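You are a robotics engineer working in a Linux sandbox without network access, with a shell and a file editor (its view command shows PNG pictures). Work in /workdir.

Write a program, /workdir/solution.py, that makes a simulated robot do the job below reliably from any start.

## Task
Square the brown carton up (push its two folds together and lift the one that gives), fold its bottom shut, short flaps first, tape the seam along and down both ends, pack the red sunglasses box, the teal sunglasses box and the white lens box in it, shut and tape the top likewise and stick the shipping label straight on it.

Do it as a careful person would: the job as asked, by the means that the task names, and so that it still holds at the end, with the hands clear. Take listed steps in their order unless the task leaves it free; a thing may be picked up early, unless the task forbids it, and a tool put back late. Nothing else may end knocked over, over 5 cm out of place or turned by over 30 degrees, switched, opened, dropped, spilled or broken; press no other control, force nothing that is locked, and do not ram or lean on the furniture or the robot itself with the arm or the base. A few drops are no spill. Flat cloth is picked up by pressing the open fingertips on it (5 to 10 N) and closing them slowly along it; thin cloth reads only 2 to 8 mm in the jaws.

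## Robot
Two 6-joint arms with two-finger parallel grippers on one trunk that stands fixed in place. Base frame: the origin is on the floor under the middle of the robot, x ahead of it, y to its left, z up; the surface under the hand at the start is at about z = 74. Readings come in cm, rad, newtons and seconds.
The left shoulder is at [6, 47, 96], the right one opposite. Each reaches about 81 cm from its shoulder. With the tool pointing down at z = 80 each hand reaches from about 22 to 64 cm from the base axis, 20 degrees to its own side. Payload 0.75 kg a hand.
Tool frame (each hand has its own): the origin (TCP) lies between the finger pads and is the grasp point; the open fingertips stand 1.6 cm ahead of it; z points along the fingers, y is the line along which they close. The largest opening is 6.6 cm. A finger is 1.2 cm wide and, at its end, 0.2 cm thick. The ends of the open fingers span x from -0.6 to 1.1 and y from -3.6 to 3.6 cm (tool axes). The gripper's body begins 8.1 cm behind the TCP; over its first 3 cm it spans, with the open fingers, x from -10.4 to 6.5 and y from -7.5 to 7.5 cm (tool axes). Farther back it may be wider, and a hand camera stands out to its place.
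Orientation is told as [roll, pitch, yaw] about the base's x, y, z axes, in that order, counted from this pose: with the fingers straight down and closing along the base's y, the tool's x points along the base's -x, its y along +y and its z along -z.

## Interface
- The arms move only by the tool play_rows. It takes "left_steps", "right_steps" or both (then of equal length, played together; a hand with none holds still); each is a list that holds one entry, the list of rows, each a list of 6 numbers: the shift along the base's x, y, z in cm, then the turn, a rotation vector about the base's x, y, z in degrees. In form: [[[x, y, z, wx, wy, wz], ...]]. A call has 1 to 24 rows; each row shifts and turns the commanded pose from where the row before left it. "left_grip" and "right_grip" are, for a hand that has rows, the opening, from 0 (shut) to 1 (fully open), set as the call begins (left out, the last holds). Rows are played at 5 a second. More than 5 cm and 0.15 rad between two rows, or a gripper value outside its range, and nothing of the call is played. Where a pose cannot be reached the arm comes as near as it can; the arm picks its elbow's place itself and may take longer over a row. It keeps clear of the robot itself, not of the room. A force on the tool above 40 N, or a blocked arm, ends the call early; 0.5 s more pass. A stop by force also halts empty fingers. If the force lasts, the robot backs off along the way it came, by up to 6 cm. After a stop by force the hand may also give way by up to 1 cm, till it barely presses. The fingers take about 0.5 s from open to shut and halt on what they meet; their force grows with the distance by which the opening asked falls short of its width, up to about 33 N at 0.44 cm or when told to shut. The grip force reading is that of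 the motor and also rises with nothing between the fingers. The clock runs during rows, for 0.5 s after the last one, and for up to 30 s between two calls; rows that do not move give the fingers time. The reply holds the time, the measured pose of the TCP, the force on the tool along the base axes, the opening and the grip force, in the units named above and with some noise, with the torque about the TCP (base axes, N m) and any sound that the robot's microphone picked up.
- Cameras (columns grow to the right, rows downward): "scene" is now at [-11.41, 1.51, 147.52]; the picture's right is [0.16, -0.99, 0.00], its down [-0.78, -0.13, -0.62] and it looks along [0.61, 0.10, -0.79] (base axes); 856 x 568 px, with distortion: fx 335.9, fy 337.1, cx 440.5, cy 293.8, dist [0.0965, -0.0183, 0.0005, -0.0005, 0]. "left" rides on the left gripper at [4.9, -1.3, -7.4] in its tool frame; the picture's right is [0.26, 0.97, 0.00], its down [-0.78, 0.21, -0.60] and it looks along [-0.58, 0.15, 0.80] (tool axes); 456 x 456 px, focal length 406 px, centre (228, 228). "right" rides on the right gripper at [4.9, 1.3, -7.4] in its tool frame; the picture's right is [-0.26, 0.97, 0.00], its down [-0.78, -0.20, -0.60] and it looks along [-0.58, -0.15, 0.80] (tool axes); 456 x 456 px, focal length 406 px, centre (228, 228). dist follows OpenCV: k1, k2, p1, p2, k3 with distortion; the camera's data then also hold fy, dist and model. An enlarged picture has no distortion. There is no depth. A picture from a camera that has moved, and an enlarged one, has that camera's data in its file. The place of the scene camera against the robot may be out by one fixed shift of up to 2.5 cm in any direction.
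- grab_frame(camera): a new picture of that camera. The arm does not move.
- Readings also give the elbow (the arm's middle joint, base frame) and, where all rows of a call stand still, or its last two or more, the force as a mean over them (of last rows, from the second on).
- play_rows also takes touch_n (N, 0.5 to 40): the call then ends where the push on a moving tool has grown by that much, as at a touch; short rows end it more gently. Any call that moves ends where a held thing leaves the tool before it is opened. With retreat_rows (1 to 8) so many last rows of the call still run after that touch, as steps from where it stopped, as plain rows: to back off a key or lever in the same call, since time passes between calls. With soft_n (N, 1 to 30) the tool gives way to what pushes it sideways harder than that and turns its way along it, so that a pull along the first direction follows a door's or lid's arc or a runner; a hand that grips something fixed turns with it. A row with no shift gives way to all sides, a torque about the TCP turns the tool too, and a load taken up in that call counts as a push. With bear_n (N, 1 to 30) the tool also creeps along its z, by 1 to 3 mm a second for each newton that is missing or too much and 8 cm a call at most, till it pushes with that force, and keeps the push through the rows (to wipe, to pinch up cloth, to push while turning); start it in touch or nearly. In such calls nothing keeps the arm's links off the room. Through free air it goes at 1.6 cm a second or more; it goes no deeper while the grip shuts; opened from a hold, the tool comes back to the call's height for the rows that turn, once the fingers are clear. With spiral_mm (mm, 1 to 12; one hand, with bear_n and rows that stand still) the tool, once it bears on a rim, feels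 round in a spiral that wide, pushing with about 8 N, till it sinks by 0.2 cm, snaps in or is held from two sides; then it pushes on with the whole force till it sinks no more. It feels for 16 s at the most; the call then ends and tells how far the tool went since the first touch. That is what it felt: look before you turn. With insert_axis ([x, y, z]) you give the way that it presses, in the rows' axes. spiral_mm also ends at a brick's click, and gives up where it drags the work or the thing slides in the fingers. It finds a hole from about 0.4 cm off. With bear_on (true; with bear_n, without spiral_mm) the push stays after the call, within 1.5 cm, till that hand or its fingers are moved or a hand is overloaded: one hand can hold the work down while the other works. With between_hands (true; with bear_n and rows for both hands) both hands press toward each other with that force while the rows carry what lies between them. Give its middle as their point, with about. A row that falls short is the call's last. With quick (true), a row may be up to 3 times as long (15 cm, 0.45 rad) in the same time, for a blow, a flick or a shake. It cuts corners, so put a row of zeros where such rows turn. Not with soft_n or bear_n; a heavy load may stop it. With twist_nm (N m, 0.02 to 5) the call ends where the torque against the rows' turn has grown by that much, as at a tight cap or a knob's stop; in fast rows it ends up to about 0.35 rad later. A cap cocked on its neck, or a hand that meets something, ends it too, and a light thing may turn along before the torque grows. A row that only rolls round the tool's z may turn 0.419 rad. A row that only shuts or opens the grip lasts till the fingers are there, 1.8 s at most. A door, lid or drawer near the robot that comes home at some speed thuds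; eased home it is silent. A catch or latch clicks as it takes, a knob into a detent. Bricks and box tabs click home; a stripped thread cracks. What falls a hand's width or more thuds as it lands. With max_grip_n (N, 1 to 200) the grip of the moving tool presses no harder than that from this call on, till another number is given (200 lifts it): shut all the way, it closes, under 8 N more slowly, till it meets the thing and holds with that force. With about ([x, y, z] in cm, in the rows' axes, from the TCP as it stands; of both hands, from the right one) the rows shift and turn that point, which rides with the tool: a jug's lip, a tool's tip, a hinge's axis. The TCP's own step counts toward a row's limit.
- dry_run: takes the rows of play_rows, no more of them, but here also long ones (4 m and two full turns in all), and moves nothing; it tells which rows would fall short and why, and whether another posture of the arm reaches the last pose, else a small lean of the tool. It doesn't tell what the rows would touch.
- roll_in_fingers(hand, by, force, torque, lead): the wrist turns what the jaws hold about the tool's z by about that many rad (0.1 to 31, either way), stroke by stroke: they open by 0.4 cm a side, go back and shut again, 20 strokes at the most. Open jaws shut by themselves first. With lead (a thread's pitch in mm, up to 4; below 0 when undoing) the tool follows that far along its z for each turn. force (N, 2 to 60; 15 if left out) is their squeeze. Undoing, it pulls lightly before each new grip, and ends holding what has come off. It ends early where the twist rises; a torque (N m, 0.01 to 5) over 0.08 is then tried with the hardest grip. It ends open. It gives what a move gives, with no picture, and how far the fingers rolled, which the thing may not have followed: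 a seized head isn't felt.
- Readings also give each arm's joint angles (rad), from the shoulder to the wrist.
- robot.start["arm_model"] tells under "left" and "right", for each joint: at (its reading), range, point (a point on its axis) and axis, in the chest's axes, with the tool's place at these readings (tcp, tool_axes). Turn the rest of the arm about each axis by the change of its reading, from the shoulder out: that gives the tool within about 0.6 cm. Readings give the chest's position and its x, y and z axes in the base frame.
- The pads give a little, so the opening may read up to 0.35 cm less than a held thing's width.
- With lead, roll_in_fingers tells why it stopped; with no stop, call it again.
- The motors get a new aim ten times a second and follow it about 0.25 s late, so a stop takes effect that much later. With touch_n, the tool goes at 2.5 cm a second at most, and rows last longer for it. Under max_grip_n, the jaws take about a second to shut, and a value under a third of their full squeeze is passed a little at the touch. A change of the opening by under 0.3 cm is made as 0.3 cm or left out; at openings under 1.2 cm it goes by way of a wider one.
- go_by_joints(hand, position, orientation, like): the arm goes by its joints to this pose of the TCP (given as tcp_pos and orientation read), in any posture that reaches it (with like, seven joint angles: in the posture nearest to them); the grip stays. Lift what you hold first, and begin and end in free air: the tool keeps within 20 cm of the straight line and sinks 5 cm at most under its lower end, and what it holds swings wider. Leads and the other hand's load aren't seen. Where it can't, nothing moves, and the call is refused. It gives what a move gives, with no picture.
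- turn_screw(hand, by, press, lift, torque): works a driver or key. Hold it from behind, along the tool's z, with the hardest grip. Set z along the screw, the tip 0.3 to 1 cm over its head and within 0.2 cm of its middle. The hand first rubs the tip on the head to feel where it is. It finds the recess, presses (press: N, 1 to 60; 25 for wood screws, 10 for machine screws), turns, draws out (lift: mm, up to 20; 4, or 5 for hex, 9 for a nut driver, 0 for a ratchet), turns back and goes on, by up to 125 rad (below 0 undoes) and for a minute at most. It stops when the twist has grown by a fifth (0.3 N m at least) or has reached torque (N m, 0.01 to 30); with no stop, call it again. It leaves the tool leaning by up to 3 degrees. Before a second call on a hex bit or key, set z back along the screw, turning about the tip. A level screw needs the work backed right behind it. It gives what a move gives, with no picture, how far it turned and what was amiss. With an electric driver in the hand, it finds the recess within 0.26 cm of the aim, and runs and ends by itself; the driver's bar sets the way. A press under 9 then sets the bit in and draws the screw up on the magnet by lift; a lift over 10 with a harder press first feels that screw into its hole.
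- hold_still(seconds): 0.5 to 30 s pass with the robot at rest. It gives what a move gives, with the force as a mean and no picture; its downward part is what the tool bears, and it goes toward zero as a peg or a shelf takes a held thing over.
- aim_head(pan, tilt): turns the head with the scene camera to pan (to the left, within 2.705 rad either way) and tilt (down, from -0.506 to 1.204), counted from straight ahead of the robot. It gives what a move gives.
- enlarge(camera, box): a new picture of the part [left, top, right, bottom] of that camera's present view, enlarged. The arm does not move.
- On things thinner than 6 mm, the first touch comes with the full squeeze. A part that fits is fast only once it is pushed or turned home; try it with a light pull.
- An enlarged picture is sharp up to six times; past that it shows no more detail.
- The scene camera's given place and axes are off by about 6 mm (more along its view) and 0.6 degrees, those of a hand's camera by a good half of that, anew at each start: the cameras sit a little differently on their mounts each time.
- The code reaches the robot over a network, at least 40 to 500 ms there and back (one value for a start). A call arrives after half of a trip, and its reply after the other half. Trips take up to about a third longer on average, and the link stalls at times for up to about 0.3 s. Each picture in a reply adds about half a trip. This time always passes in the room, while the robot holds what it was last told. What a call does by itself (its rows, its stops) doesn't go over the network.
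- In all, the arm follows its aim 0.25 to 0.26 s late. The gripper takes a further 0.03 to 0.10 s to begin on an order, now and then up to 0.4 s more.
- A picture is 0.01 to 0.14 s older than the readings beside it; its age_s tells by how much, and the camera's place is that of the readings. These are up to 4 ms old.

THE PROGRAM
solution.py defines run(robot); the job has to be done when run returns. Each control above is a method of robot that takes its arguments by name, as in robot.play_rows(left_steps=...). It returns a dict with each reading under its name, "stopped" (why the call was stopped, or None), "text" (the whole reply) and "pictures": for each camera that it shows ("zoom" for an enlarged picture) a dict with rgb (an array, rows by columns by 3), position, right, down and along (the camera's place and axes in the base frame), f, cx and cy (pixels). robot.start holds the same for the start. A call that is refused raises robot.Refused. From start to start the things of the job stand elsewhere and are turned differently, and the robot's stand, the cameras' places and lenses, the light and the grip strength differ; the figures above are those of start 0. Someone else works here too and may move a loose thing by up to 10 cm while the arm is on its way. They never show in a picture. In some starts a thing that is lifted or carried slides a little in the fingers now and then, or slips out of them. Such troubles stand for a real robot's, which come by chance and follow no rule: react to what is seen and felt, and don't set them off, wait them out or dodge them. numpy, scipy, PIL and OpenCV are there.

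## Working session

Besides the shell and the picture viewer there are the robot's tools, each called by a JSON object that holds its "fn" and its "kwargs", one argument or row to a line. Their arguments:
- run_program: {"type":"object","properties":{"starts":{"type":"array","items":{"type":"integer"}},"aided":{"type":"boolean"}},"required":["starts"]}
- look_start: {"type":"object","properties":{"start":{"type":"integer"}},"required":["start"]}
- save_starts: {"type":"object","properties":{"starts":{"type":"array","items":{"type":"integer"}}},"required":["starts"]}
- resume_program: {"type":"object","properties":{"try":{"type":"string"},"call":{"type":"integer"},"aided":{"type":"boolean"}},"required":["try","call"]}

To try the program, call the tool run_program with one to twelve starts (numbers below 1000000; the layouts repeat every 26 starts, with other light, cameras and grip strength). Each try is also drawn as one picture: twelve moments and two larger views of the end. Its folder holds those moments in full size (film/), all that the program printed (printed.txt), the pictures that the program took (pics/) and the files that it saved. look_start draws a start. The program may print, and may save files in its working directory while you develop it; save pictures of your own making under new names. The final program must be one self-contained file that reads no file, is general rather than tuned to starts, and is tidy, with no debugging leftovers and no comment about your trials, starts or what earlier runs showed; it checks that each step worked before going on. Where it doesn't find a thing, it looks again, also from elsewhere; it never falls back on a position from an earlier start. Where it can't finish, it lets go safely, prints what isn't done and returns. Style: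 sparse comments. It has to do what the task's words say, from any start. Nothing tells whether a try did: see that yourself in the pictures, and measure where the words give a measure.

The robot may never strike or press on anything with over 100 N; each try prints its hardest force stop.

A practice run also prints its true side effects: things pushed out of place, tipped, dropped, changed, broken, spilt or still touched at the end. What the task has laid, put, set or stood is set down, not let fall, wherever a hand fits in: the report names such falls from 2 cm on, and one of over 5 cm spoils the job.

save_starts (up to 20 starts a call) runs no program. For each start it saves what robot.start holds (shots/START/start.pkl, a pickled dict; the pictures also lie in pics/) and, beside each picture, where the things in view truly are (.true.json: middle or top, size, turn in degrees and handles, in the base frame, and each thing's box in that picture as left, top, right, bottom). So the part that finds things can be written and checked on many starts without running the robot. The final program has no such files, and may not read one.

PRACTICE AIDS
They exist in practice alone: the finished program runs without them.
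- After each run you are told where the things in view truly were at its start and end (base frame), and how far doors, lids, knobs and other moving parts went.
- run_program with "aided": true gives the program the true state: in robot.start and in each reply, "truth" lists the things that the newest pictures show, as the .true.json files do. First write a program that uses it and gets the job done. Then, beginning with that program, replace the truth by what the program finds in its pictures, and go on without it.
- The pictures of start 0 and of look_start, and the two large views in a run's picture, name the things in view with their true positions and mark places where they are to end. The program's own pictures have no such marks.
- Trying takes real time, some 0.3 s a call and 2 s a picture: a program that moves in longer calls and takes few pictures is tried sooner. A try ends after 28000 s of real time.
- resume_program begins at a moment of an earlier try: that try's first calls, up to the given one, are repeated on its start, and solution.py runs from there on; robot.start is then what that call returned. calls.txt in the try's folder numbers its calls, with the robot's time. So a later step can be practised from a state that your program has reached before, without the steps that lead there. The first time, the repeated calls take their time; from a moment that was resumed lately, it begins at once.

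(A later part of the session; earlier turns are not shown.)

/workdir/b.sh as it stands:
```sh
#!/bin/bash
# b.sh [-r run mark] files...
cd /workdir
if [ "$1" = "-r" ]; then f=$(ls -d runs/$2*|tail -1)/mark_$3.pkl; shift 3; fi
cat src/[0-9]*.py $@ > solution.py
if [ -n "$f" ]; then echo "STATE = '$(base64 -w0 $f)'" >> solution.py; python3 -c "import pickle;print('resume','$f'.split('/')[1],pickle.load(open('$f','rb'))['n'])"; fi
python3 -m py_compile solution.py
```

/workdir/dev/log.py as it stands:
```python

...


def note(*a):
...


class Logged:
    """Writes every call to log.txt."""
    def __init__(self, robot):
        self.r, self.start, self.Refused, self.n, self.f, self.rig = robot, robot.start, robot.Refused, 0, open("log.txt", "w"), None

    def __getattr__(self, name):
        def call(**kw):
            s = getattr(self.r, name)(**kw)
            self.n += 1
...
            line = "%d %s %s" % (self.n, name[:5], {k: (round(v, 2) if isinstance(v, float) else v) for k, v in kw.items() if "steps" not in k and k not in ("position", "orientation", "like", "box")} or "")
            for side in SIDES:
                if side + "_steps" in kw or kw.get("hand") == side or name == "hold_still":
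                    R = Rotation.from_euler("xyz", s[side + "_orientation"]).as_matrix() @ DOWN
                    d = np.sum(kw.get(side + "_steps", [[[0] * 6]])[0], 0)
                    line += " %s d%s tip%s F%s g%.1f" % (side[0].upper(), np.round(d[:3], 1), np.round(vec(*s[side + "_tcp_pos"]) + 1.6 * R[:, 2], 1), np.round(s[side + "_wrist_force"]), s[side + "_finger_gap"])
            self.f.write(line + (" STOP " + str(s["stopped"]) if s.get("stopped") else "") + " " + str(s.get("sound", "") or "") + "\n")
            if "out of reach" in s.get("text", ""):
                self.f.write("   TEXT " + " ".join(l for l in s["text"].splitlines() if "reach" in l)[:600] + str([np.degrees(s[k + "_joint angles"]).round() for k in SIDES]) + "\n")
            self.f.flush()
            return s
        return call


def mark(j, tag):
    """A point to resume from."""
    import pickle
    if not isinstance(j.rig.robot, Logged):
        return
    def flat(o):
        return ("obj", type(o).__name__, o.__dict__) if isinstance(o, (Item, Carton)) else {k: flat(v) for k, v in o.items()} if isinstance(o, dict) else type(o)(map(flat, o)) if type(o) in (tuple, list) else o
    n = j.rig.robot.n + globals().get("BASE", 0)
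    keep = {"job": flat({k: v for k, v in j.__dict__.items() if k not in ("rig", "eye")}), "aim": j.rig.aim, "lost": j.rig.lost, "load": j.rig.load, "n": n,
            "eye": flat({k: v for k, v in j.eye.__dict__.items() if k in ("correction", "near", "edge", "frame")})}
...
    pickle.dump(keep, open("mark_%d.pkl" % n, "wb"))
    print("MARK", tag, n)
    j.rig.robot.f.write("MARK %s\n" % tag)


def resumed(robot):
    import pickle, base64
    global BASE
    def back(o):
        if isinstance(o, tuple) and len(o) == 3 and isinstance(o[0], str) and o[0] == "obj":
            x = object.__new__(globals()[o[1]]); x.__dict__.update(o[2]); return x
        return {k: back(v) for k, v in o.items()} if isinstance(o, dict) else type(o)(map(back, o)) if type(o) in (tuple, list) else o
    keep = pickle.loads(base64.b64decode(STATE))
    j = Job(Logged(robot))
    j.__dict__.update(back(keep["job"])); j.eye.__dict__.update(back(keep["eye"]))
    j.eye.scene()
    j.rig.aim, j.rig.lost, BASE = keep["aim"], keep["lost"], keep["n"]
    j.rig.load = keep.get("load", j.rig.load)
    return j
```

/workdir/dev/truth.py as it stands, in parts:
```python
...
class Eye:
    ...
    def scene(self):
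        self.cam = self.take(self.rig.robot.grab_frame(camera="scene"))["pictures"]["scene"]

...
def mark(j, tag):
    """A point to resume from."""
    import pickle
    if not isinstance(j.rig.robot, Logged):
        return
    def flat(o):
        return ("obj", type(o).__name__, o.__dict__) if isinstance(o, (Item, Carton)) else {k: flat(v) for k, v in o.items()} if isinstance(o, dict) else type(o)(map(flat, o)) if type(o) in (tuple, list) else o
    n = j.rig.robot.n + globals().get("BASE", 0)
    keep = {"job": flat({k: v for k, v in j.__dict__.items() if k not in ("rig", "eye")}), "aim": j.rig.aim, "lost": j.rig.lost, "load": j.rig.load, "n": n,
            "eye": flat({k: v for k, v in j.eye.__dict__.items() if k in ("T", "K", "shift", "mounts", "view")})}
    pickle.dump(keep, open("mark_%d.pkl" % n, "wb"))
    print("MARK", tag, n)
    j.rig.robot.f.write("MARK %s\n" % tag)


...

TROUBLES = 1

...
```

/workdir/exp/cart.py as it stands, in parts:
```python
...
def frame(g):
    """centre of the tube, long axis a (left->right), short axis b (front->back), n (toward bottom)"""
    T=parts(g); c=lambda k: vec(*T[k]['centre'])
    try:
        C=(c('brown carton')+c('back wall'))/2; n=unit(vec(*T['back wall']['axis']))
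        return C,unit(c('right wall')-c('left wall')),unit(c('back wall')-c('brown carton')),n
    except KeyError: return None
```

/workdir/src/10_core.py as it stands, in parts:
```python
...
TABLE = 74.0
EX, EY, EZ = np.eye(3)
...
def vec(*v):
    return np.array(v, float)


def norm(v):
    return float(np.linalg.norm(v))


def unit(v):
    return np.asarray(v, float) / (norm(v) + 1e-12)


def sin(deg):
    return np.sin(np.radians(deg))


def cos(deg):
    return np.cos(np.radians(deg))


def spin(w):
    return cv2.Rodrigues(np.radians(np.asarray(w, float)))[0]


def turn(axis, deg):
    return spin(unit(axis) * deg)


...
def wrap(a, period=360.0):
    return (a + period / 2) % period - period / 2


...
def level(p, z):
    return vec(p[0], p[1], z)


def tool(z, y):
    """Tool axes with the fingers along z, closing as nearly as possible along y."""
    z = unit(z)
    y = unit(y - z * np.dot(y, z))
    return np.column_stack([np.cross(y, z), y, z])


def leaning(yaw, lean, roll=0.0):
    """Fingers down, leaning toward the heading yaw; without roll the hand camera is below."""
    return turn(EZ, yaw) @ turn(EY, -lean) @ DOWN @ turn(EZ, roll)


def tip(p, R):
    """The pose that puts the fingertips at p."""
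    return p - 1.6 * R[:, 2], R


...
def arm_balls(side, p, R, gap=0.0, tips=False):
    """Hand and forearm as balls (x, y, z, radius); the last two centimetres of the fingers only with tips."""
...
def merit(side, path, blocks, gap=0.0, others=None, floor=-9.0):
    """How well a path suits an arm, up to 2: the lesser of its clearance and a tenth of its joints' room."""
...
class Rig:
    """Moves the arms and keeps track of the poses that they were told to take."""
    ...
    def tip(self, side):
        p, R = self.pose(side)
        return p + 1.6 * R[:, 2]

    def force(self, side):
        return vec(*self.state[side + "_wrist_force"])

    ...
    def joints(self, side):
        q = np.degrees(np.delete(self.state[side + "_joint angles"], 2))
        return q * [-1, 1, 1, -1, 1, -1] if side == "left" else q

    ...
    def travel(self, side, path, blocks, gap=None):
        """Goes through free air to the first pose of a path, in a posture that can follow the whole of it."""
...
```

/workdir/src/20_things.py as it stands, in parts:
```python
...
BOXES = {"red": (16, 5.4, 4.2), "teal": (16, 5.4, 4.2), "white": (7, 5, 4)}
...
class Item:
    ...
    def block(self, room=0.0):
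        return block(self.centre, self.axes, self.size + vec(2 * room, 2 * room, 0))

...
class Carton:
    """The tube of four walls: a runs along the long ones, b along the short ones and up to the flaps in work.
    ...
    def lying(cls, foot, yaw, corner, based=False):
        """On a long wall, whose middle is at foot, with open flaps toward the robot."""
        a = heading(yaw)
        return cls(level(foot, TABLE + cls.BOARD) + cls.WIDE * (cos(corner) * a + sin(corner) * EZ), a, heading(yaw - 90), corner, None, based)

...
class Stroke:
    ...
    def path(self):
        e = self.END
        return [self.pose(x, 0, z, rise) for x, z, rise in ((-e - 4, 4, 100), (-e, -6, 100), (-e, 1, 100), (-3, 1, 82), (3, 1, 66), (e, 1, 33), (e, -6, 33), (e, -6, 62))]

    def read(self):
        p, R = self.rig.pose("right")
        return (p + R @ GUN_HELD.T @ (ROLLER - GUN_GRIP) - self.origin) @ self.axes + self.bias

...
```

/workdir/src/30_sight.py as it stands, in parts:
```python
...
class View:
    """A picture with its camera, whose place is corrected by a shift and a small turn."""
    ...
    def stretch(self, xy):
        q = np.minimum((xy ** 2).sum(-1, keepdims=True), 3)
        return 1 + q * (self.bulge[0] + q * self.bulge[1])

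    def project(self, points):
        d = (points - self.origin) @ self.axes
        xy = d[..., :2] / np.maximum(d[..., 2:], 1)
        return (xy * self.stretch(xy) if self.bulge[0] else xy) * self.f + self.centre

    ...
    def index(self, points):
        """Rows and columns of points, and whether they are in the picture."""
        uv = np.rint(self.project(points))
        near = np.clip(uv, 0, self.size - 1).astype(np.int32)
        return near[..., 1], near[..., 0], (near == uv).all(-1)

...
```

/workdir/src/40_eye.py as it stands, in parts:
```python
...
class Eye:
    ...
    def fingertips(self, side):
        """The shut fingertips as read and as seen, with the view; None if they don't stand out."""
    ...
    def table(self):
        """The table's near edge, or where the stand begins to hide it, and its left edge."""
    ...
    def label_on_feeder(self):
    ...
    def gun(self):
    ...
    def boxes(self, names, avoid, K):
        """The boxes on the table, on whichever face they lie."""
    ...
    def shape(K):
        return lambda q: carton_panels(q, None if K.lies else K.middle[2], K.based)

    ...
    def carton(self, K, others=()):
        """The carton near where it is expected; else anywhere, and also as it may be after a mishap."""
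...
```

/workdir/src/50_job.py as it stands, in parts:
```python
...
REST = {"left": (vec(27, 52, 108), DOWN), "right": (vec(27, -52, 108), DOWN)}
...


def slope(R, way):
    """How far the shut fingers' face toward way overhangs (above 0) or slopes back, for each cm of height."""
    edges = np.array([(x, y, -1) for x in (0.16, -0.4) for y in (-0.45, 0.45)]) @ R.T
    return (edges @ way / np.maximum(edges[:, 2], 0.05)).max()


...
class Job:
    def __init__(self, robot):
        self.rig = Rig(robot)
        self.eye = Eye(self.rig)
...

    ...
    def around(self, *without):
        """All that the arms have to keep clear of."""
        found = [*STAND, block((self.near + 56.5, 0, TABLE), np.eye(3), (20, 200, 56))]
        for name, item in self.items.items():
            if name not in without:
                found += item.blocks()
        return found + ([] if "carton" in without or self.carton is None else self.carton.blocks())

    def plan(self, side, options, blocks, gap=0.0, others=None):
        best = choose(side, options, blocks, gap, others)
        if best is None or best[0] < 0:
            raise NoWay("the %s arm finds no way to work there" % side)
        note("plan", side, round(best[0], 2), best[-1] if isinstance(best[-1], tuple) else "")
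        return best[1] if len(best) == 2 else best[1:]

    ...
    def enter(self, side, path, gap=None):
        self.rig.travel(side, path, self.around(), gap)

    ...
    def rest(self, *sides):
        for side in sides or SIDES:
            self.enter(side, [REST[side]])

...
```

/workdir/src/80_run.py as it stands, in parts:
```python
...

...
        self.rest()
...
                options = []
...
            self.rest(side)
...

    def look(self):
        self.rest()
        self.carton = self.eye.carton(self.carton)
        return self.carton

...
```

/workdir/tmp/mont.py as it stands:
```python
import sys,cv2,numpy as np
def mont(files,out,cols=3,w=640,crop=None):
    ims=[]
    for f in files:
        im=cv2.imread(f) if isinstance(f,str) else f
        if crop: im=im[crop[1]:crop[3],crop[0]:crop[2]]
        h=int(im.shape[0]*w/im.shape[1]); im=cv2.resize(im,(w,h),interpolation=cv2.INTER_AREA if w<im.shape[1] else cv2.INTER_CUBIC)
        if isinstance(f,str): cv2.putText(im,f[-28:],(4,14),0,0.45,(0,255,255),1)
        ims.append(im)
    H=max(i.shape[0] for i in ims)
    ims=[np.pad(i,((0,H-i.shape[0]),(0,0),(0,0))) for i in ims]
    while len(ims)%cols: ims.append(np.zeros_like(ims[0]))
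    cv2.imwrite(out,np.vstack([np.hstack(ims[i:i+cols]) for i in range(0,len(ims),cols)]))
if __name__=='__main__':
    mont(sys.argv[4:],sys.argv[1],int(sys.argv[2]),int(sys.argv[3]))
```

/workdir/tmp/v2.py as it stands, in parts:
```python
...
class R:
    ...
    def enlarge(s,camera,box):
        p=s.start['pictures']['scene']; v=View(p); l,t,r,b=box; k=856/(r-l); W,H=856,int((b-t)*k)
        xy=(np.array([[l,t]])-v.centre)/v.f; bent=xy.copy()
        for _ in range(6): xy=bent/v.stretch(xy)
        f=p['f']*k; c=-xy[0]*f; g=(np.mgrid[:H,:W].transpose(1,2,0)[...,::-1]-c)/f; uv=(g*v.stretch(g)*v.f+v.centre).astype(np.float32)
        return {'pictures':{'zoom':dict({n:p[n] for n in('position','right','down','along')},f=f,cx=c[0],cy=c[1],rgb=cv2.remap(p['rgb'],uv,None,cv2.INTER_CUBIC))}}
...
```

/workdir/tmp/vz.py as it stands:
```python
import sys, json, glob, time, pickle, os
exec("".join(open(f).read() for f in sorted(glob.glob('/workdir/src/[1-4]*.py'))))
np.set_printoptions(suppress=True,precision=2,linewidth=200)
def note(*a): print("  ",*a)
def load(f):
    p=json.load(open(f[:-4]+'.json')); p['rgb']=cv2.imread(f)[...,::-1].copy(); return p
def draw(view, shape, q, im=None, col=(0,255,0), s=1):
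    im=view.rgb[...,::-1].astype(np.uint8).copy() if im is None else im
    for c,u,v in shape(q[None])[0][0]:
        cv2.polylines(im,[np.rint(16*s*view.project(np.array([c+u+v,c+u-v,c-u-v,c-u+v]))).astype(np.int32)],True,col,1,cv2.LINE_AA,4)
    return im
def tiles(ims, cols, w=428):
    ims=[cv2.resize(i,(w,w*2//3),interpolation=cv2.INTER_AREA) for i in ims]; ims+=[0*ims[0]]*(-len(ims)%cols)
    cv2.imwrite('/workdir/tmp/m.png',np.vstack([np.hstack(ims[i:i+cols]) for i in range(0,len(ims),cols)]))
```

```bash
cd /workdir && python3 - <<'E'
s=open('src/80_run.py').read()
s=s.replace('''    def look(self):''','''    def calibrate(self):
        """Shows the scene camera the shut fingertips at several places."""
        rig, sightings = self.rig, []
        rig.state = rig.robot.aim_head(pan=0.0, tilt=0.9)
        self.rest()
        camera = self.eye.scene().origin
        self.near, self.edge = self.eye.table()
        for side, places in SHOWN.items():
            for p in map(np.array, places):
                ray, inward = unit(p - camera), unit(np.cross(p - camera, EZ)) * (1 if side == "left" else -1)
                options = []
                for dip, back, q in product((-45, -30, -15, 0, 15, 30, 45), (0, 20, 35), (1, -1)):
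                    z = turn(ray, dip) @ (cos(back) * inward + sin(back) * ray)
                    options.append((back / 30 + abs(z[2] + 0.3), [tip(p, tool(z, q * np.cross(z, ray)))]))
                self.enter(side, self.plan(side, options, self.around() + [block((50, 0, TABLE), np.eye(3), (70, 200, 16))]), 0)
                sightings.append(self.eye.fingertips(side))
            self.rest(side)
        self.eye.calibrate([s for s in sightings if s])
        self.near, self.edge = self.eye.table()

    def look(self):''')
open('src/80_run.py','w').write(s)
s=open('src/50_job.py').read()
s=s.replace('''

def slope(''','''SHOWN = {"left": [(32, 28, 88), (44, 14, 88), (32, 4, 99), (42, -2, 88)], "right": [(42, -44, 88), (32, -26, 88), (44, -20, 99), (34, -6, 88)]}


def slope(''',1).replace('DOWN)}\n\nSHOWN','DOWN)}\nSHOWN')
s=s.replace("self.items, self.carton = {}, None","self.items, self.carton, self.near, self.edge = {}, None, 19.0, 40.0").replace("self.near + 58","self.near + 56.5")
open('src/50_job.py','w').write(s)

s=open('dev/truth.py').read()
log=s[s.index('class Logged:'):s.index('TROUBLES = 1')].replace('if k in ("T", "K", "shift", "mounts", "view")','if k in ("correction", "near", "edge", "frame")').replace('''("correction", "near", "edge", "frame")})}''','''("correction", "near", "edge", "frame")})}
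    if keep["eye"].get("frame"): keep["eye"]["frame"] = dict(keep["eye"]["frame"], rgb=np.zeros((568, 856, 3), np.uint8)[:0])''')
log=log.replace('''    j.rig.aim, j.rig.lost, BASE''','''    j.eye.scene()
    j.rig.aim, j.rig.lost, BASE''').replace('''            self.n += 1
''','''            self.n += 1
            if "truth" in s:
                TRUTH.update({t["name"].replace("brown carton ", ""): dict(t, n=self.n) for t in s["truth"]})
''')
open('dev/log.py','w').write('''

np.set_printoptions(suppress=True, precision=2, linewidth=200, legacy="1.25")
TRUTH, NOTES = {}, open("notes.txt", "w")


def note(*a):
    print("  ", *a, file=NOTES, flush=True)


'''+log)
E
sed -n 1,8p src/50_job.py | cut -c1-90
cat > dev/d1.py <<'E'
def run(robot):
    import pickle
    j = Job(Logged(robot)); r = j.rig.robot
    keep = j.eye.calibrate
    def cal(s):
        pickle.dump([(p, e, v.origin, v.axes, v.f, v.centre) for p, e, v in s], open("sight.pkl", "wb")); print(len(s), "sightings"); keep(s)
    j.eye.calibrate = cal
    j.calibrate()
    j.eye.scene()
    tiles = [r.enlarge(camera="scene", box=[x, y, x + 285, y + 190])["pictures"]["zoom"] for x in (60, 310, 560) for y in (110, 270)]
    pickle.dump(dict(frame=j.eye.frame, tiles=tiles, truth=TRUTH, state={k: v for k, v in j.rig.state.items() if k != "pictures"}, correction=j.eye.correction), open("data.pkl", "wb"))
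    print(j.eye.correction, j.near, j.edge)
E
./b.sh dev/log.py dev/d1.py
```

```text
# ---------------------------------------------------------------- the job

REST = {"left": (vec(27, 52, 108), DOWN), "right": (vec(27, -52, 108), DOWN)}
SHOWN = {"left": [(32, 28, 88), (44, 14, 88), (32, 4, 99), (42, -2, 88)], "right": [(42, -
```

{"fn": "run_program", "kwargs": {
  "starts": [0,3,6],
  "aided": true
}}

```text
start 0: the program ran to its end; ended at 83 s after 41 calls; force stops 0; side effects: none; picture: runs/077_start0/film.png
truly, at the start (base frame, cm): brown carton middle [41.3, -1.8, 74.2], turned -74.0 degrees; red sunglasses box middle [32.8, 24.5, 76.1], turned -107.0 degrees; brown carton inside top [37.0, -3.0, 82.8], turned -74.0 degrees; teal sunglasses box middle [43.3, 33.3, 76.1], turned 93.0 degrees; white lens box middle [50.0, 18.2, 76.0], turned 160.0 degrees; shipping label middle [62.6, 30.6, 81.5], turned -75.0 degrees; brown carton left bottom flap middle [31.7, -0.9, 74.9], turned to 0.0 degrees (shut 90.0, open 0.0); brown carton front bottom flap middle [32.3, -4.4, 74.2], turned to 0.0 degrees (shut 90.0, open 0.0); brown carton left wall middle [40.3, 1.6, 74.9], turned to 2.0 degrees (shut 90.0, open 0.0); brown carton back bottom flap middle [37.0, -20.7, 75.2], turned to 0.0 degrees (shut 90.0, open 0.0); brown carton left top flap middle [48.9, 4.1, 74.9], turned to 0.0 degrees (shut 90.0, open 0.0); brown carton back wall middle [46.0, -18.1, 75.2], turned to 178.0 degrees (shut 90.0, open 0.0); brown carton front top flap middle [50.3, 0.8, 74.2], turned to 0.0 degrees (shut 90.0, open 0.0); label feeder middle [65.1, 31.3, 77.7], turned -75.0 degrees; brown carton back top flap middle [55.0, -15.5, 75.2],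 turned to 0.0 degrees (shut 90.0, open 0.0)
truly, at the end (base frame, cm): brown carton middle [41.3, -1.8, 74.2], turned -74.0 degrees; red sunglasses box middle [32.8, 24.5, 76.1], turned -107.0 degrees; brown carton inside top [37.0, -3.0, 82.8], turned -74.0 degrees; teal sunglasses box middle [43.3, 33.3, 76.1], turned 93.0 degrees; white lens box middle [50.0, 18.2, 76.0], turned 160.0 degrees; shipping label middle [62.6, 30.6, 81.5], turned -75.0 degrees; red tape gun middle [45.9, -36.7, 76.9], turned 2.0 degrees
truly, parts that move: brown carton left bottom flap turns from 90 (shut) to 0 (open) degrees: 0 at the start, 0 to 0 on the way, 0 at the end; brown carton front bottom flap turns from 90 (shut) to 0 (open) degrees: 0 at the start, 0 to 0 on the way, 0 at the end; brown carton left wall turns from 90 (shut) to 0 (open) degrees: 2 at the start, 2 to 2 on the way, 2 at the end; brown carton back bottom flap turns from 90 (shut) to 0 (open) degrees: 0 at the start, 0 to 0 on the way, 0 at the end; brown carton left top flap turns from 90 (shut) to 0 (open) degrees: 0 at the start, 0 to 0 on the way, 0 at the end; brown carton back wall turns from 90 (shut) to 0 (open) degrees: 178 at the start, 178 to 178 on the way, 178 at the end; brown carton front top flap turns from 90 (shut) to 0 (open) degrees: 0 at the start, 0 to 0 on the way, 0 at the end; brown carton back top flap turns from 90 (shut) to 0 (open) degrees: 0 at the start, 0 to 0 on the way, 0 at the end
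6 sightings
[-0.17  0.14 -0.18 -0.92  0.07  0.24] 25.25 49.75

start 3: the program ran to its end; ended at 75 s after 41 calls; force stops 0; side effects: none; picture: runs/077_start3/film.png
truly, at the start (base frame, cm): brown carton middle [36.1, -19.7, 74.2], turned -96.0 degrees; red sunglasses box middle [41.6, 1.4, 76.1], turned -11.0 degrees; brown carton inside top [31.7, -19.2, 82.8], turned -96.0 degrees; teal sunglasses box middle [32.8, 22.2, 76.1], turned 84.0 degrees; white lens box middle [60.5, -5.2, 76.0], turned 81.0 degrees; shipping label middle [50.1, 18.3, 81.5], turned -101.0 degrees; brown carton left wall middle [36.5, -16.2, 74.9], turned to 2.0 degrees (shut 90.0, open 0.0); brown carton left top flap middle [45.4, -17.2, 74.9], turned to 0.0 degrees (shut 90.0, open 0.0); brown carton left bottom flap middle [27.6, -15.2, 74.9], turned to 0.0 degrees (shut 90.0, open 0.0); brown carton front top flap middle [45.4, -20.7, 74.2], turned to 0.0 degrees (shut 90.0, open 0.0); brown carton front bottom flap middle [26.8, -18.6, 74.2], turned to 0.0 degrees (shut 90.0, open 0.0); brown carton back wall middle [34.2, -36.6, 75.2], turned to 178.0 degrees (shut 90.0, open 0.0); brown carton back top flap middle [43.6, -37.6, 75.2], turned to 0.0 degrees (shut 90.0, open 0.0); brown carton back bottom flap middle [24.9, -35.5, 75.2], turned to 0.0 degrees (shut 90.0, open 0.0); label feeder middle [52.7, 17.8, 77.7], turned -101.0 degrees; carton leaflet middle [76.3, -23.7, 87.3], turned -88.0 degrees
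truly, at the end (base frame, cm): brown carton middle [36.1, -19.7, 74.2], turned -96.0 degrees; red sunglasses box middle [41.6, 1.4, 76.1], turned -11.0 degrees; brown carton inside top [31.7, -19.2, 82.8], turned -96.0 degrees; teal sunglasses box middle [32.8, 22.2, 76.1], turned 84.0 degrees; white lens box middle [60.5, -5.2, 76.0], turned 81.0 degrees; shipping label middle [50.1, 18.3, 81.5], turned -101.0 degrees; brown carton right wall middle [33.8, -40.1, 74.5], turned to 2.0 degrees (shut 90.0, open 0.0); brown carton back bottom flap middle [24.9, -35.5, 75.2], turned to 0.0 degrees (shut 90.0, open 0.0); brown carton back wall middle [34.2, -36.6, 75.2], turned to 178.0 degrees (shut 90.0, open 0.0); red tape gun middle [48.1, -55.9, 76.9], turned -10.0 degrees; brown carton back top flap middle [43.6, -37.6, 75.2], turned to 0.0 degrees (shut 90.0, open 0.0)
truly, parts that move: brown carton left wall turns from 90 (shut) to 0 (open) degrees: 2 at the start, 2 to 2 on the way, 2 at the end; brown carton left top flap turns from 90 (shut) to 0 (open) degrees: 0 at the start, 0 to 0 on the way, 0 at the end; brown carton left bottom flap turns from 90 (shut) to 0 (open) degrees: 0 at the start, 0 to 0 on the way, 0 at the end; brown carton front top flap turns from 90 (shut) to 0 (open) degrees: 0 at the start, 0 to 0 on the way, 0 at the end; brown carton front bottom flap turns from 90 (shut) to 0 (open) degrees: 0 at the start, 0 to 0 on the way, 0 at the end; brown carton back wall turns from 90 (shut) to 0 (open) degrees: 178 at the start, 178 to 178 on the way, 178 at the end; brown carton back top flap turns from 90 (shut) to 0 (open) degrees: 0 at the start, 0 to 0 on the way, 0 at the end; brown carton back bottom flap turns from 90 (shut) to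 0 (open) degrees: 0 at the start, 0 to 0 on the way, 0 at the end
6 sightings
[-0.06 -1.26  0.99  0.38 -0.   -0.53] 22.75 36.0

start 6: the program ran to its end; ended at 77 s after 41 calls; force stops 0; side effects: none; picture: runs/077_start6/film.png
truly, at the start (base frame, cm): red sunglasses box middle [35.3, 15.3, 76.1], turned -17.0 degrees; brown carton inside top [29.2, -7.0, 82.8], turned -94.0 degrees; teal sunglasses box middle [34.1, 31.2, 76.1], turned 171.0 degrees; white lens box middle [56.8, 9.3, 76.0], turned 125.0 degrees; shipping label middle [56.7, 26.7, 81.5], turned -102.0 degrees; brown carton left wall middle [33.9, -3.8, 74.9], turned to 2.0 degrees (shut 90.0, open 0.0); brown carton left top flap middle [42.9, -4.4, 74.9], turned to 0.0 degrees (shut 90.0, open 0.0); brown carton front top flap middle [43.0, -8.0, 74.2], turned to 0.0 degrees (shut 90.0, open 0.0); brown carton left bottom flap middle [25.0, -3.2, 74.9], turned to 0.0 degrees (shut 90.0, open 0.0); brown carton front bottom flap middle [24.3, -6.7, 74.2], turned to 0.0 degrees (shut 90.0, open 0.0); brown carton back wall middle [32.5, -24.3, 75.2], turned to 178.0 degrees (shut 90.0, open 0.0); brown carton back top flap middle [41.9, -24.9, 75.2], turned to 0.0 degrees (shut 90.0, open 0.0); brown carton back bottom flap middle [23.2, -23.6, 75.2], turned to 0.0 degrees (shut 90.0, open 0.0); label feeder middle [59.2, 26.2, 77.7], turned -102.0 degrees; carton leaflet middle [75.2, -10.9, 87.3], turned -84.0 degrees
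truly, at the end (base frame, cm): red sunglasses box middle [35.3, 15.3, 76.1], turned -17.0 degrees; brown carton inside top [29.2, -7.0, 82.8], turned -94.0 degrees; teal sunglasses box middle [34.1, 31.2, 76.1], turned 171.0 degrees; white lens box middle [56.8, 9.3, 76.0], turned 125.0 degrees; shipping label middle [56.7, 26.7, 81.5], turned -102.0 degrees; brown carton right wall middle [32.3, -27.8, 74.5], turned to 2.0 degrees (shut 90.0, open 0.0); red tape gun middle [52.0, -44.0, 76.9], turned 2.0 degrees; brown carton back wall middle [32.5, -24.3, 75.2], turned to 178.0 degrees (shut 90.0, open 0.0); brown carton right top flap middle [41.2, -28.4, 74.5], turned to -0.0 degrees (shut 90.0, open 0.0); brown carton back bottom flap middle [23.2, -23.6, 75.2], turned to 0.0 degrees (shut 90.0, open 0.0); brown carton back top flap middle [41.9, -24.9, 75.2], turned to 0.0 degrees (shut 90.0, open 0.0)
truly, parts that move: brown carton left wall turns from 90 (shut) to 0 (open) degrees: 2 at the start, 2 to 2 on the way, 2 at the end; brown carton left top flap turns from 90 (shut) to 0 (open) degrees: 0 at the start, 0 to 0 on the way, 0 at the end; brown carton front top flap turns from 90 (shut) to 0 (open) degrees: 0 at the start, 0 to 0 on the way, 0 at the end; brown carton left bottom flap turns from 90 (shut) to 0 (open) degrees: 0 at the start, 0 to 0 on the way, 0 at the end; brown carton front bottom flap turns from 90 (shut) to 0 (open) degrees: 0 at the start, 0 to 0 on the way, 0 at the end; brown carton back wall turns from 90 (shut) to 0 (open) degrees: 178 at the start, 178 to 178 on the way, 178 at the end; brown carton back top flap turns from 90 (shut) to 0 (open) degrees: 0 at the start, 0 to 0 on the way, 0 at the end; brown carton back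 bottom flap turns from 90 (shut) to 0 (open) degrees: 0 at the start, 0 to 0 on the way, 0 at the end
8 sightings
[-1.18  0.96  1.41  0.7  -0.03 -0.35] 22.75 46.5
```

```bash
cd /workdir && grep -h calib runs/077*/notes.txt; python3 tmp/mont.py tmp/m.png 6 300 $(for k in 0 3; do ls runs/077_start$k/pics/*zoom.png | head -8;  done) runs/077_start0/pics/$(ls runs/077_start0/pics | grep scene.png | tail -1) runs/077_start6/pics/$(ls runs/077_start6/pics | grep scene.png | tail -1)
```

```text
   calibrated [-0.17  0.14 -0.18 -0.92  0.07  0.24] [ 0.08  0.09 -0.09  0.24 -0.04  0.46  0.17  0.04 -0.05 -0.38 -0.06 -0.86]
   calibrated [-0.06 -1.26  0.99  0.38 -0.   -0.53] [-0.03  0.08  0.06 -1.2   0.12 -1.43 -0.1  -0.01  0.03  0.42 -0.04  1.16]
   calibrated [-1.18  0.96  1.41  0.7  -0.03 -0.35] [ 0.03 -0.02 -0.12 -0.18  0.01 -0.27 -0.13 -0.38 -0.   -0.08  0.16  0.2  -0.11  0.35  0.14  0.59]
```

View /workdir/tmp/m.png

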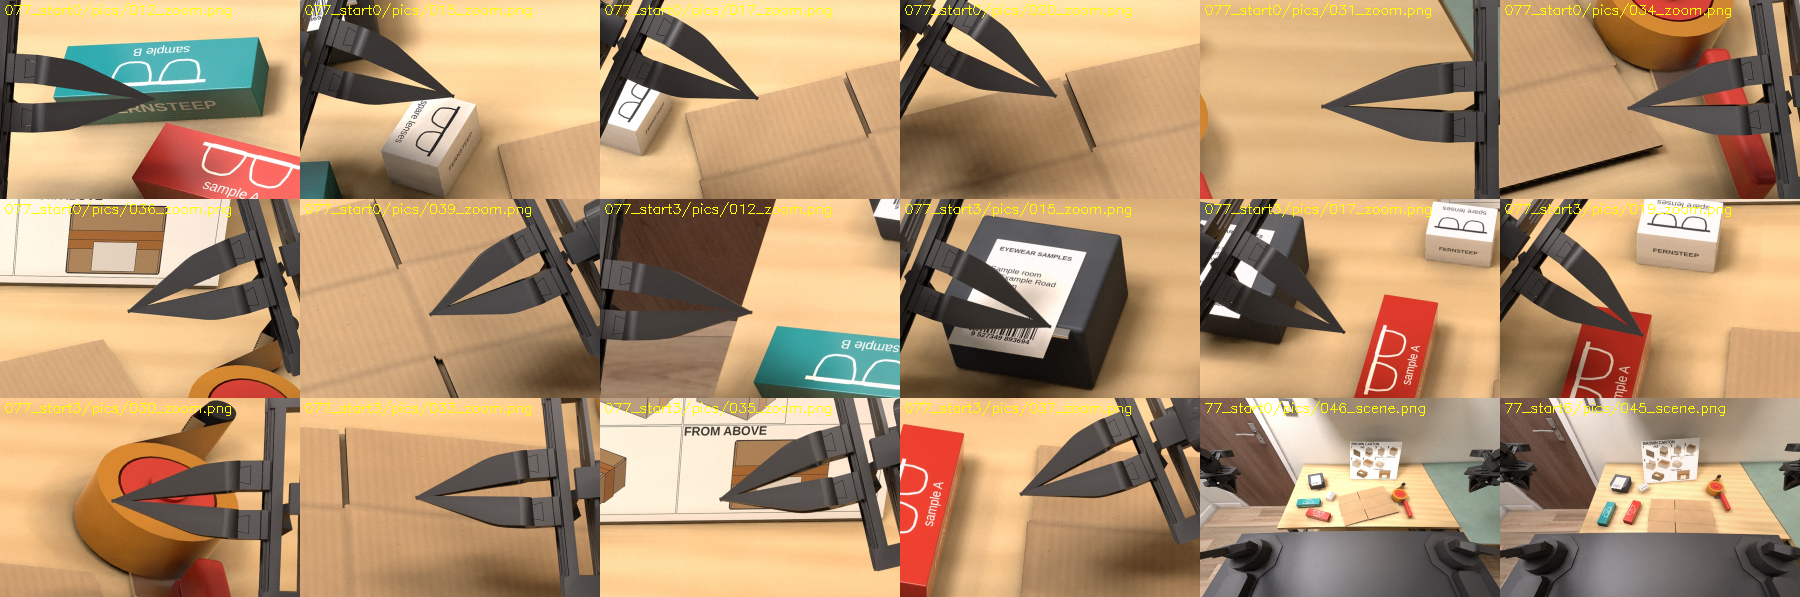

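```bash
cd /workdir && cat > tmp/rec.py <<'E'
exec(open('/workdir/tmp/vz.py').read())
class R:
    """replays recorded tiles as zooms"""
    def __init__(s,d):
        s.d=pickle.load(open(d+'/data.pkl','rb')); s.start=s.d['state']; s.T=s.d['truth']
    def grab_frame(s,camera): return {'pictures':{'scene':s.d['frame']}}
    def enlarge(s,camera,box):
        p=s.d['frame']; v=View(p); l,t,r,b=box; k=856/(r-l); W,H=856,int((b-t)*k)
        xy=(np.array([[l,t]])-v.centre)/v.f; bent=xy.copy()
        for _ in range(6): xy=bent/v.stretch(xy)
        f=p['f']*k; c=-xy[0]*f; g=(np.mgrid[:H,:W].transpose(1,2,0)[...,::-1]-c)/f; uv=(g*v.stretch(g)*v.f+v.centre).astype(np.float32)
        rgb=cv2.remap(p['rgb'],uv,None,cv2.INTER_CUBIC)
        for z in s.d['tiles']:
            uv=(g*z['f']+(z['cx'],z['cy'])).astype(np.float32); m=((uv>1)&(uv<np.array(z['rgb'].shape[1::-1])-2)).all(2)
            rgb[m]=cv2.remap(z['rgb'],uv,None,cv2.INTER_LINEAR)[m]
        return {'pictures':{'zoom':dict({n:p[n] for n in('position','right','down','along')},f=f,cx=c[0],cy=c[1],rgb=rgb)}}
E
cat > tmp/v2.py <<'E'
exec(open('/workdir/tmp/rec.py').read())
np.set_printoptions(legacy="1.25")
N=[]
def note(*a): N.append(a)
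for d in sorted(glob.glob('runs/*/data.pkl')):
    d=d[:-9]; r=R(d); e=Eye(Rig(r)); T=r.T; e.correction=pickle.load(open(d+'/true.pkl','rb')) if os.path.exists(d+'/true.pkl') else r.d['correction']
    out=[e.table()]; pairs=[]
    def err(i,n,dy=0):
        if i is None or n not in T: return (n[:4],i is not None,n in T)
        pairs.append((i.centre,level(T[n]['centre'],i.centre[2])))
        return np.r_[(i.centre-T[n]['centre'])[:2],wrap(i.yaw-T[n]['yaw']-dy,180)].round(1)
    try:
        K=e.carton(Carton.lying(vec(42,-12,0),-90,2)); t=T['brown carton']; out.append(np.r_[(K.foot-t['centre'])[:2],K.yaw-t['yaw'],K.corner].round(1)); pairs.append((K.foot,level(t['centre'],74)))
    except Trouble as x: out.append(str(x)); K=Carton.lying(vec(42,-12,0),-90,2)
    g=e.gun(); l=e.label_on_feeder(); out+=[err(g,'red tape gun'),err(l,'shipping label',90)]
    av=([g.block(1)] if g else [])+([block(l.centre,l.axes,(22,16,20))] if l else [])
    B=e.boxes(BOXES,av,K)
    for n,m in (('red','red sunglasses box'),('teal','teal sunglasses box'),('white','white lens box')):
        i=B.get(n); out.append(err(i,m))
        if i and tuple(i.size)!=BOXES[n]: out.append('SIDE')
    print(d[5:],*out)
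    if 'n' in sys.argv: print(N)
    N.clear()
    if 'c' in sys.argv:
        v=e.scene(); px=v.project(np.array([p for p,_ in pairs])); P=np.array([p for _,p in pairs])
        def res(c):
            w=View(dict(e.frame,rgb=e.frame['rgb'][:4,:4]),c); return np.r_[((w.project(P)-px)/0.6).ravel(),c/[1.5,1.5,1.5,.4,.4,.4]]
        c=least_squares(res,e.correction,loss='soft_l1').x; pickle.dump(c,open(d+'/true.pkl','wb')); print('   true',c,'tips',r.d['correction'])
        for p,pix,o,ax,f,cen in pickle.load(open(d+'/sight.pkl','rb')):
            dd=(p-o-c[:3])@(spin(c[3:])@ax); print('     ',p.round(),((pix-cen)/f*dd[2]-dd[:2]).round(1),end='')
        print()
E
python3 tmp/v2.py n c
```

```text
077_start0 (25.25, 49.75) [-0.1  0.1  1.   2. ] [-0.1 -0.1  2.1] ('ship', False, True) [-0.9 -0.6  0.2] [-1.2 -0.4  0.4] [-0.9 -0.1  0.9]
[('carton', 255, 0.54), ('wide', [(263, 0.56)]), ('gun', array([ 37.51, -38.87,   2.73]), array([ 49.47, -35.48,  79.8 ]), 4.09672709512054), ('box', 'red', [(65, 0.83), (43, 0.41)]), ('box', 'teal', [(70, 0.85), (57, 0.73)]), ('box', 'white', [(32, 0.74), (18, 0.47), (8, 0.27), (9, 0.3)])]
   true [ 0.11 -0.56  0.22 -0.11  0.06 -0.08] tips [-0.17  0.14 -0.18 -0.92  0.07  0.24]
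      [44. 14. 87.] [ 0.  -0.8]      [32.  4. 97.] [ 0.3 -0.8]      [42. -2. 87.] [ 0.2 -0.9]      [ 42. -44.  88.] [-0.1  0.1]      [ 32. -26.  87.] [0.1 0.2]      [34. -6. 88.] [0.2 0.5]
077_start3 (22.75, 36.0) [ 0.5  0.6 -1.2  2. ] [-1.9  0.9  0.2] ('ship', False, True) [ 0.7  0.3 -0.1] [ 1.1  0.5 -1.7] [ 0.3 -0.1 -0.9]
[('carton', 228, 0.53), ('wide', [(291, 0.56)]), ('gun', array([ 37.96, -55.07, -11.62]), array([ 50.09, -54.65,  79.8 ]), -9.752986976075395), ('box', 'red', [(75, 0.87), (44, 0.43)]), ('box', 'teal', [(75, 0.95), (45, 0.58)]), ('box', 'white', [(31, 0.77), (24, 0.7), (8, 0.31), (3, 0.25)])]
   true [-0.53 -1.78  1.05 -0.42  0.02  0.79] tips [-0.06 -1.26  0.99  0.38 -0.   -0.53]
      [32. 28. 88.] [0.2 1.1]      [32.  4. 97.] [0.1 1.7]      [42. -2. 87.] [0.  1.8]      [ 42. -44.  88.] [ 0.3 -0.8]      [ 32. -26.  87.] [ 0.4 -0.7]      [34. -6. 88.] [ 0.4 -0.9]
077_start6 (22.75, 46.5) the carton isn't to be seen [-0.9  0.4  1.4] ('ship', False, True) [ 0.9  0.6 -1.1] [ 1.1  0.7 -0.7] ('whit', False, True)
[('carton', 209, 0.4), ('wide', [(206, 0.37)]), ('gun', array([ 42.91, -45.63,   2.74]), array([ 54.85, -42.4 ,  79.8 ]), 3.387220049942613), ('box', 'red', [(77, 0.85), (49, 0.56)]), ('box', 'teal', [(80, 0.95), (51, 0.65)]), ('box', 'white', [(16, 0.39), (16, 0.45), (12, 0.39), (11, 0.37)]), ('box', 'white', [(9, 0.31), (3, 0.19), (7, 0.31), (6, 0.29)])]
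   true [-1.34  0.74  1.07 -0.09 -0.02  0.57] tips [-1.18  0.96  1.41  0.7  -0.03 -0.35]
      [32. 28. 88.] [0.4 0.9]      [44. 14. 87.] [0.3 0.8]      [32.  4. 97.] [0.2 0.7]      [42. -2. 87.] [0.3 0.7]      [ 42. -44.  88.] [ 0.1 -0.5]      [ 32. -26.  87.] [ 0.1 -0.4]      [ 44. -20.  97.] [ 0.1 -0.4]      [34. -6. 87.] [ 0.2 -0.4]
```

```bash
cd /workdir
cat > dev/d2.py <<'E'
def run(robot):
    import pickle
    j = Job(Logged(robot)); rig = j.rig
    rig.state = rig.robot.aim_head(pan=0.0, tilt=0.9)
    j.rest(); camera = j.eye.scene().origin; j.near, j.edge = j.eye.table()
    dice, data = np.random.default_rng(1), []
    blocks = j.around() + [block((50, 0, TABLE), np.eye(3), (70, 200, 16))]
    for side, k in (("left", 1), ("right", -1)):
        n = 0
        while n < 30:
            p = vec(dice.uniform(30, 48), k * dice.uniform(-18, 34), dice.uniform(85, 98))
            ray, z = unit(p - camera), leaning(dice.uniform(-180, 180), dice.uniform(0, 75))[:, 2]
            pose = tip(p, tool(z, dice.choice((-1, 1)) * np.cross(z, ray)))
            B = arm_balls(side, *pose)[6:]; d = B[:, :3] - p; near = d @ ray < 0
            if z @ ray > cos(38) or merit(side, [pose], blocks) < 1.5 or (np.linalg.norm(np.cross(d, ray), axis=1) - B[:, 3])[near].min(initial=9) < 1.5:
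                continue
            try:
                rig.travel(side, [pose], blocks, 0)
            except NoWay:
                continue
            n += 1
            s = j.eye.fingertips(side)
            if s:
                data.append(dict(side=side, q=rig.joints(side), pose=rig.pose(side), force=rig.force(side), pixel=s[1], view=(s[2].origin, s[2].axes, s[2].f, s[2].centre)))
        j.rest(side)
    pickle.dump(data, open("arms.pkl", "wb")); print(len(data))
    j.eye.scene()
    tiles = [rig.robot.enlarge(camera="scene", box=[x, y, x + 285, y + 190])["pictures"]["zoom"] for x in (60, 310, 560) for y in (110, 270)]
    pickle.dump(dict(frame=j.eye.frame, tiles=tiles, truth=TRUTH, state={k: v for k, v in j.rig.state.items() if k != "pictures"}, correction=j.eye.correction), open("data.pkl", "wb"))
E
./b.sh dev/log.py dev/d2.py
```

```text
(no output)
```

{"fn": "run_program", "kwargs": {
  "starts": [3,4],
  "aided": true
}}

```text
start 3: the program ran to its end; ended at 468 s after 192 calls; force stops 0; side effects: none; picture: runs/078_start3/film.png
truly, at the start (base frame, cm): brown carton middle [36.1, -19.7, 74.2], turned -96.0 degrees; red sunglasses box middle [41.6, 1.4, 76.1], turned -11.0 degrees; brown carton inside top [31.7, -19.2, 82.8], turned -96.0 degrees; teal sunglasses box middle [32.8, 22.2, 76.1], turned 84.0 degrees; white lens box middle [60.5, -5.2, 76.0], turned 81.0 degrees; shipping label middle [50.1, 18.3, 81.5], turned -101.0 degrees; brown carton left wall middle [36.5, -16.2, 74.9], turned to 2.0 degrees (shut 90.0, open 0.0); brown carton left top flap middle [45.4, -17.2, 74.9], turned to 0.0 degrees (shut 90.0, open 0.0); brown carton left bottom flap middle [27.6, -15.2, 74.9], turned to 0.0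 degrees (shut 90.0, open 0.0); brown carton front top flap middle [45.4, -20.7, 74.2], turned to 0.0 degrees (shut 90.0, open 0.0); brown carton front bottom flap middle [26.8, -18.6, 74.2], turned to 0.0 degrees (shut 90.0, open 0.0); brown carton back wall middle [34.2, -36.6, 75.2], turned to 178.0 degrees (shut 90.0, open 0.0); brown carton back top flap middle [43.6, -37.6, 75.2], turned to 0.0 degrees (shut 90.0, open 0.0); brown carton back bottom flap middle [24.9, -35.5, 75.2], turned to 0.0 degrees (shut 90.0, open 0.0); label feeder middle [52.7, 17.8, 77.7], turned -101.0 degrees; carton leaflet middle [76.3, -23.7, 87.3], turned -88.0 degrees
truly, at the end (base frame, cm): brown carton middle [36.1, -19.7, 74.2], turned -96.0 degrees; red sunglasses box middle [41.6, 1.4, 76.1], turned -11.0 degrees; brown carton inside top [31.7, -19.2, 82.8], turned -96.0 degrees; teal sunglasses box middle [32.8, 22.2, 76.1], turned 84.0 degrees; white lens box middle [60.5, -5.2, 76.0], turned 81.0 degrees; shipping label middle [50.1, 18.3, 81.5], turned -101.0 degrees; brown carton right wall middle [33.8, -40.1, 74.5], turned to 2.0 degrees (shut 90.0, open 0.0); brown carton back bottom flap middle [24.9, -35.5, 75.2], turned to 0.0 degrees (shut 90.0, open 0.0); brown carton back wall middle [34.2, -36.6, 75.2], turned to 178.0 degrees (shut 90.0, open 0.0); red tape gun middle [48.1, -55.9, 76.9], turned -10.0 degrees; brown carton back top flap middle [43.6, -37.6, 75.2], turned to 0.0 degrees (shut 90.0, open 0.0)
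truly, parts that move: brown carton left wall turns from 90 (shut) to 0 (open) degrees: 2 at the start, 2 to 2 on the way, 2 at the end; brown carton left top flap turns from 90 (shut) to 0 (open) degrees: 0 at the start, 0 to 0 on the way, 0 at the end; brown carton left bottom flap turns from 90 (shut) to 0 (open) degrees: 0 at the start, 0 to 0 on the way, 0 at the end; brown carton front top flap turns from 90 (shut) to 0 (open) degrees: 0 at the start, 0 to 0 on the way, 0 at the end; brown carton front bottom flap turns from 90 (shut) to 0 (open) degrees: 0 at the start, 0 to 0 on the way, 0 at the end; brown carton back wall turns from 90 (shut) to 0 (open) degrees: 178 at the start, 178 to 178 on the way, 178 at the end; brown carton back top flap turns from 90 (shut) to 0 (open) degrees: 0 at the start, 0 to 0 on the way, 0 at the end; brown carton back bottom flap turns from 90 (shut) to 0 (open) degrees: 0 at the start, 0 to 0 on the way, 0 at the end
24

start 4: the program crashed; ended at 376 s after 148 calls; force stops 1, the hardest at 72 N; side effects: none; picture: runs/078_start4/film.png
truly, at the start (base frame, cm): red sunglasses box middle [37.1, 0.4, 76.1], turned -27.0 degrees; brown carton inside top [36.0, -23.1, 82.8], turned -90.0 degrees; teal sunglasses box middle [41.9, 16.7, 76.1], turned -28.0 degrees; white lens box middle [53.2, -1.4, 76.0], turned 95.0 degrees; shipping label middle [57.3, 12.8, 81.5], turned -73.0 degrees; brown carton front top flap middle [49.9, -23.2, 74.2], turned to 0.0 degrees (shut 90.0, open 0.0); brown carton left wall middle [40.5, -19.7, 74.9], turned to 2.0 degrees (shut 90.0, open 0.0); brown carton left top flap middle [49.5, -19.7, 74.9], turned to 0.0 degrees (shut 90.0, open 0.0); brown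 carton back wall middle [40.4, -40.2, 75.2], turned to 178.0 degrees (shut 90.0, open 0.0); brown carton back top flap middle [49.8, -40.2, 75.2], turned to 0.0 degrees (shut 90.0, open 0.0); brown carton front bottom flap middle [31.1, -23.1, 74.2], turned to 0.0 degrees (shut 90.0, open 0.0); brown carton left bottom flap middle [31.5, -19.6, 74.9], turned to 0.0 degrees (shut 90.0, open 0.0); brown carton back bottom flap middle [31.0, -40.1, 75.2], turned to 0.0 degrees (shut 90.0, open 0.0); carton leaflet middle [75.2, -19.5, 87.3], turned -91.0 degrees; label feeder middle [59.8, 13.5, 77.7], turned -73.0 degrees; red tape gun middle [48.3, -63.4, 76.9], turned 20.0 degrees
truly, at the end (base frame, cm): red sunglasses box middle [37.1, 0.4, 76.1], turned -27.0 degrees; brown carton inside top [36.0, -23.1, 82.8], turned -90.0 degrees; teal sunglasses box middle [41.9, 16.7, 76.1], turned -28.0 degrees; white lens box middle [53.2, -1.4, 76.0], turned 95.0 degrees; shipping label middle [57.3, 12.8, 81.5], turned -73.0 degrees
truly, parts that move: brown carton front top flap turns from 90 (shut) to 0 (open) degrees: 0 at the start, 0 to 0 on the way, 0 at the end; brown carton left wall turns from 90 (shut) to 0 (open) degrees: 2 at the start, 2 to 2 on the way, 2 at the end; brown carton left top flap turns from 90 (shut) to 0 (open) degrees: 0 at the start, 0 to 0 on the way, 0 at the end; brown carton back wall turns from 90 (shut) to 0 (open) degrees: 178 at the start, 178 to 178 on the way, 178 at the end; brown carton back top flap turns from 90 (shut) to 0 (open) degrees: 0 at the start, 0 to 0 on the way, 0 at the end; brown carton front bottom flap turns from 90 (shut) to 0 (open) degrees: 0 at the start, 0 to 0 on the way, 0 at the end; brown carton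 left bottom flap turns from 90 (shut) to 0 (open) degrees: 0 at the start, 0 to 0 on the way, 0 at the end; brown carton back bottom flap turns from 90 (shut) to 0 (open) degrees: 0 at the start, 0 to 0 on the way, 0 at the end
Traceback (most recent call last):
  File "solution.py", line 2018, in run
    rig.travel(side, [pose], blocks, 0)
    ~~~~~~~~~~^^^^^^^^^^^^^^^^^^^^^^^^^
  File "solution.py", line 345, in travel
    return self.route(side, path, blocks, gap)
           ~~~~~~~~~~^^^^^^^^^^^^^^^^^^^^^^^^^
  File "solution.py", line 411, in route
    self.hop(side, b)
    ~~~~~~~~^^^^^^^^^
  File "solution.py", line 337, in hop
    raise (Slipped if "left the tool" in self.state["stopped"] else Trouble)(self.state["stopped"])
<run_path>.Trouble: stopped (right hand): the force on the tool passed its limit at 72 N (the readings are from after the stop); the commanded pose is now the measured one
```

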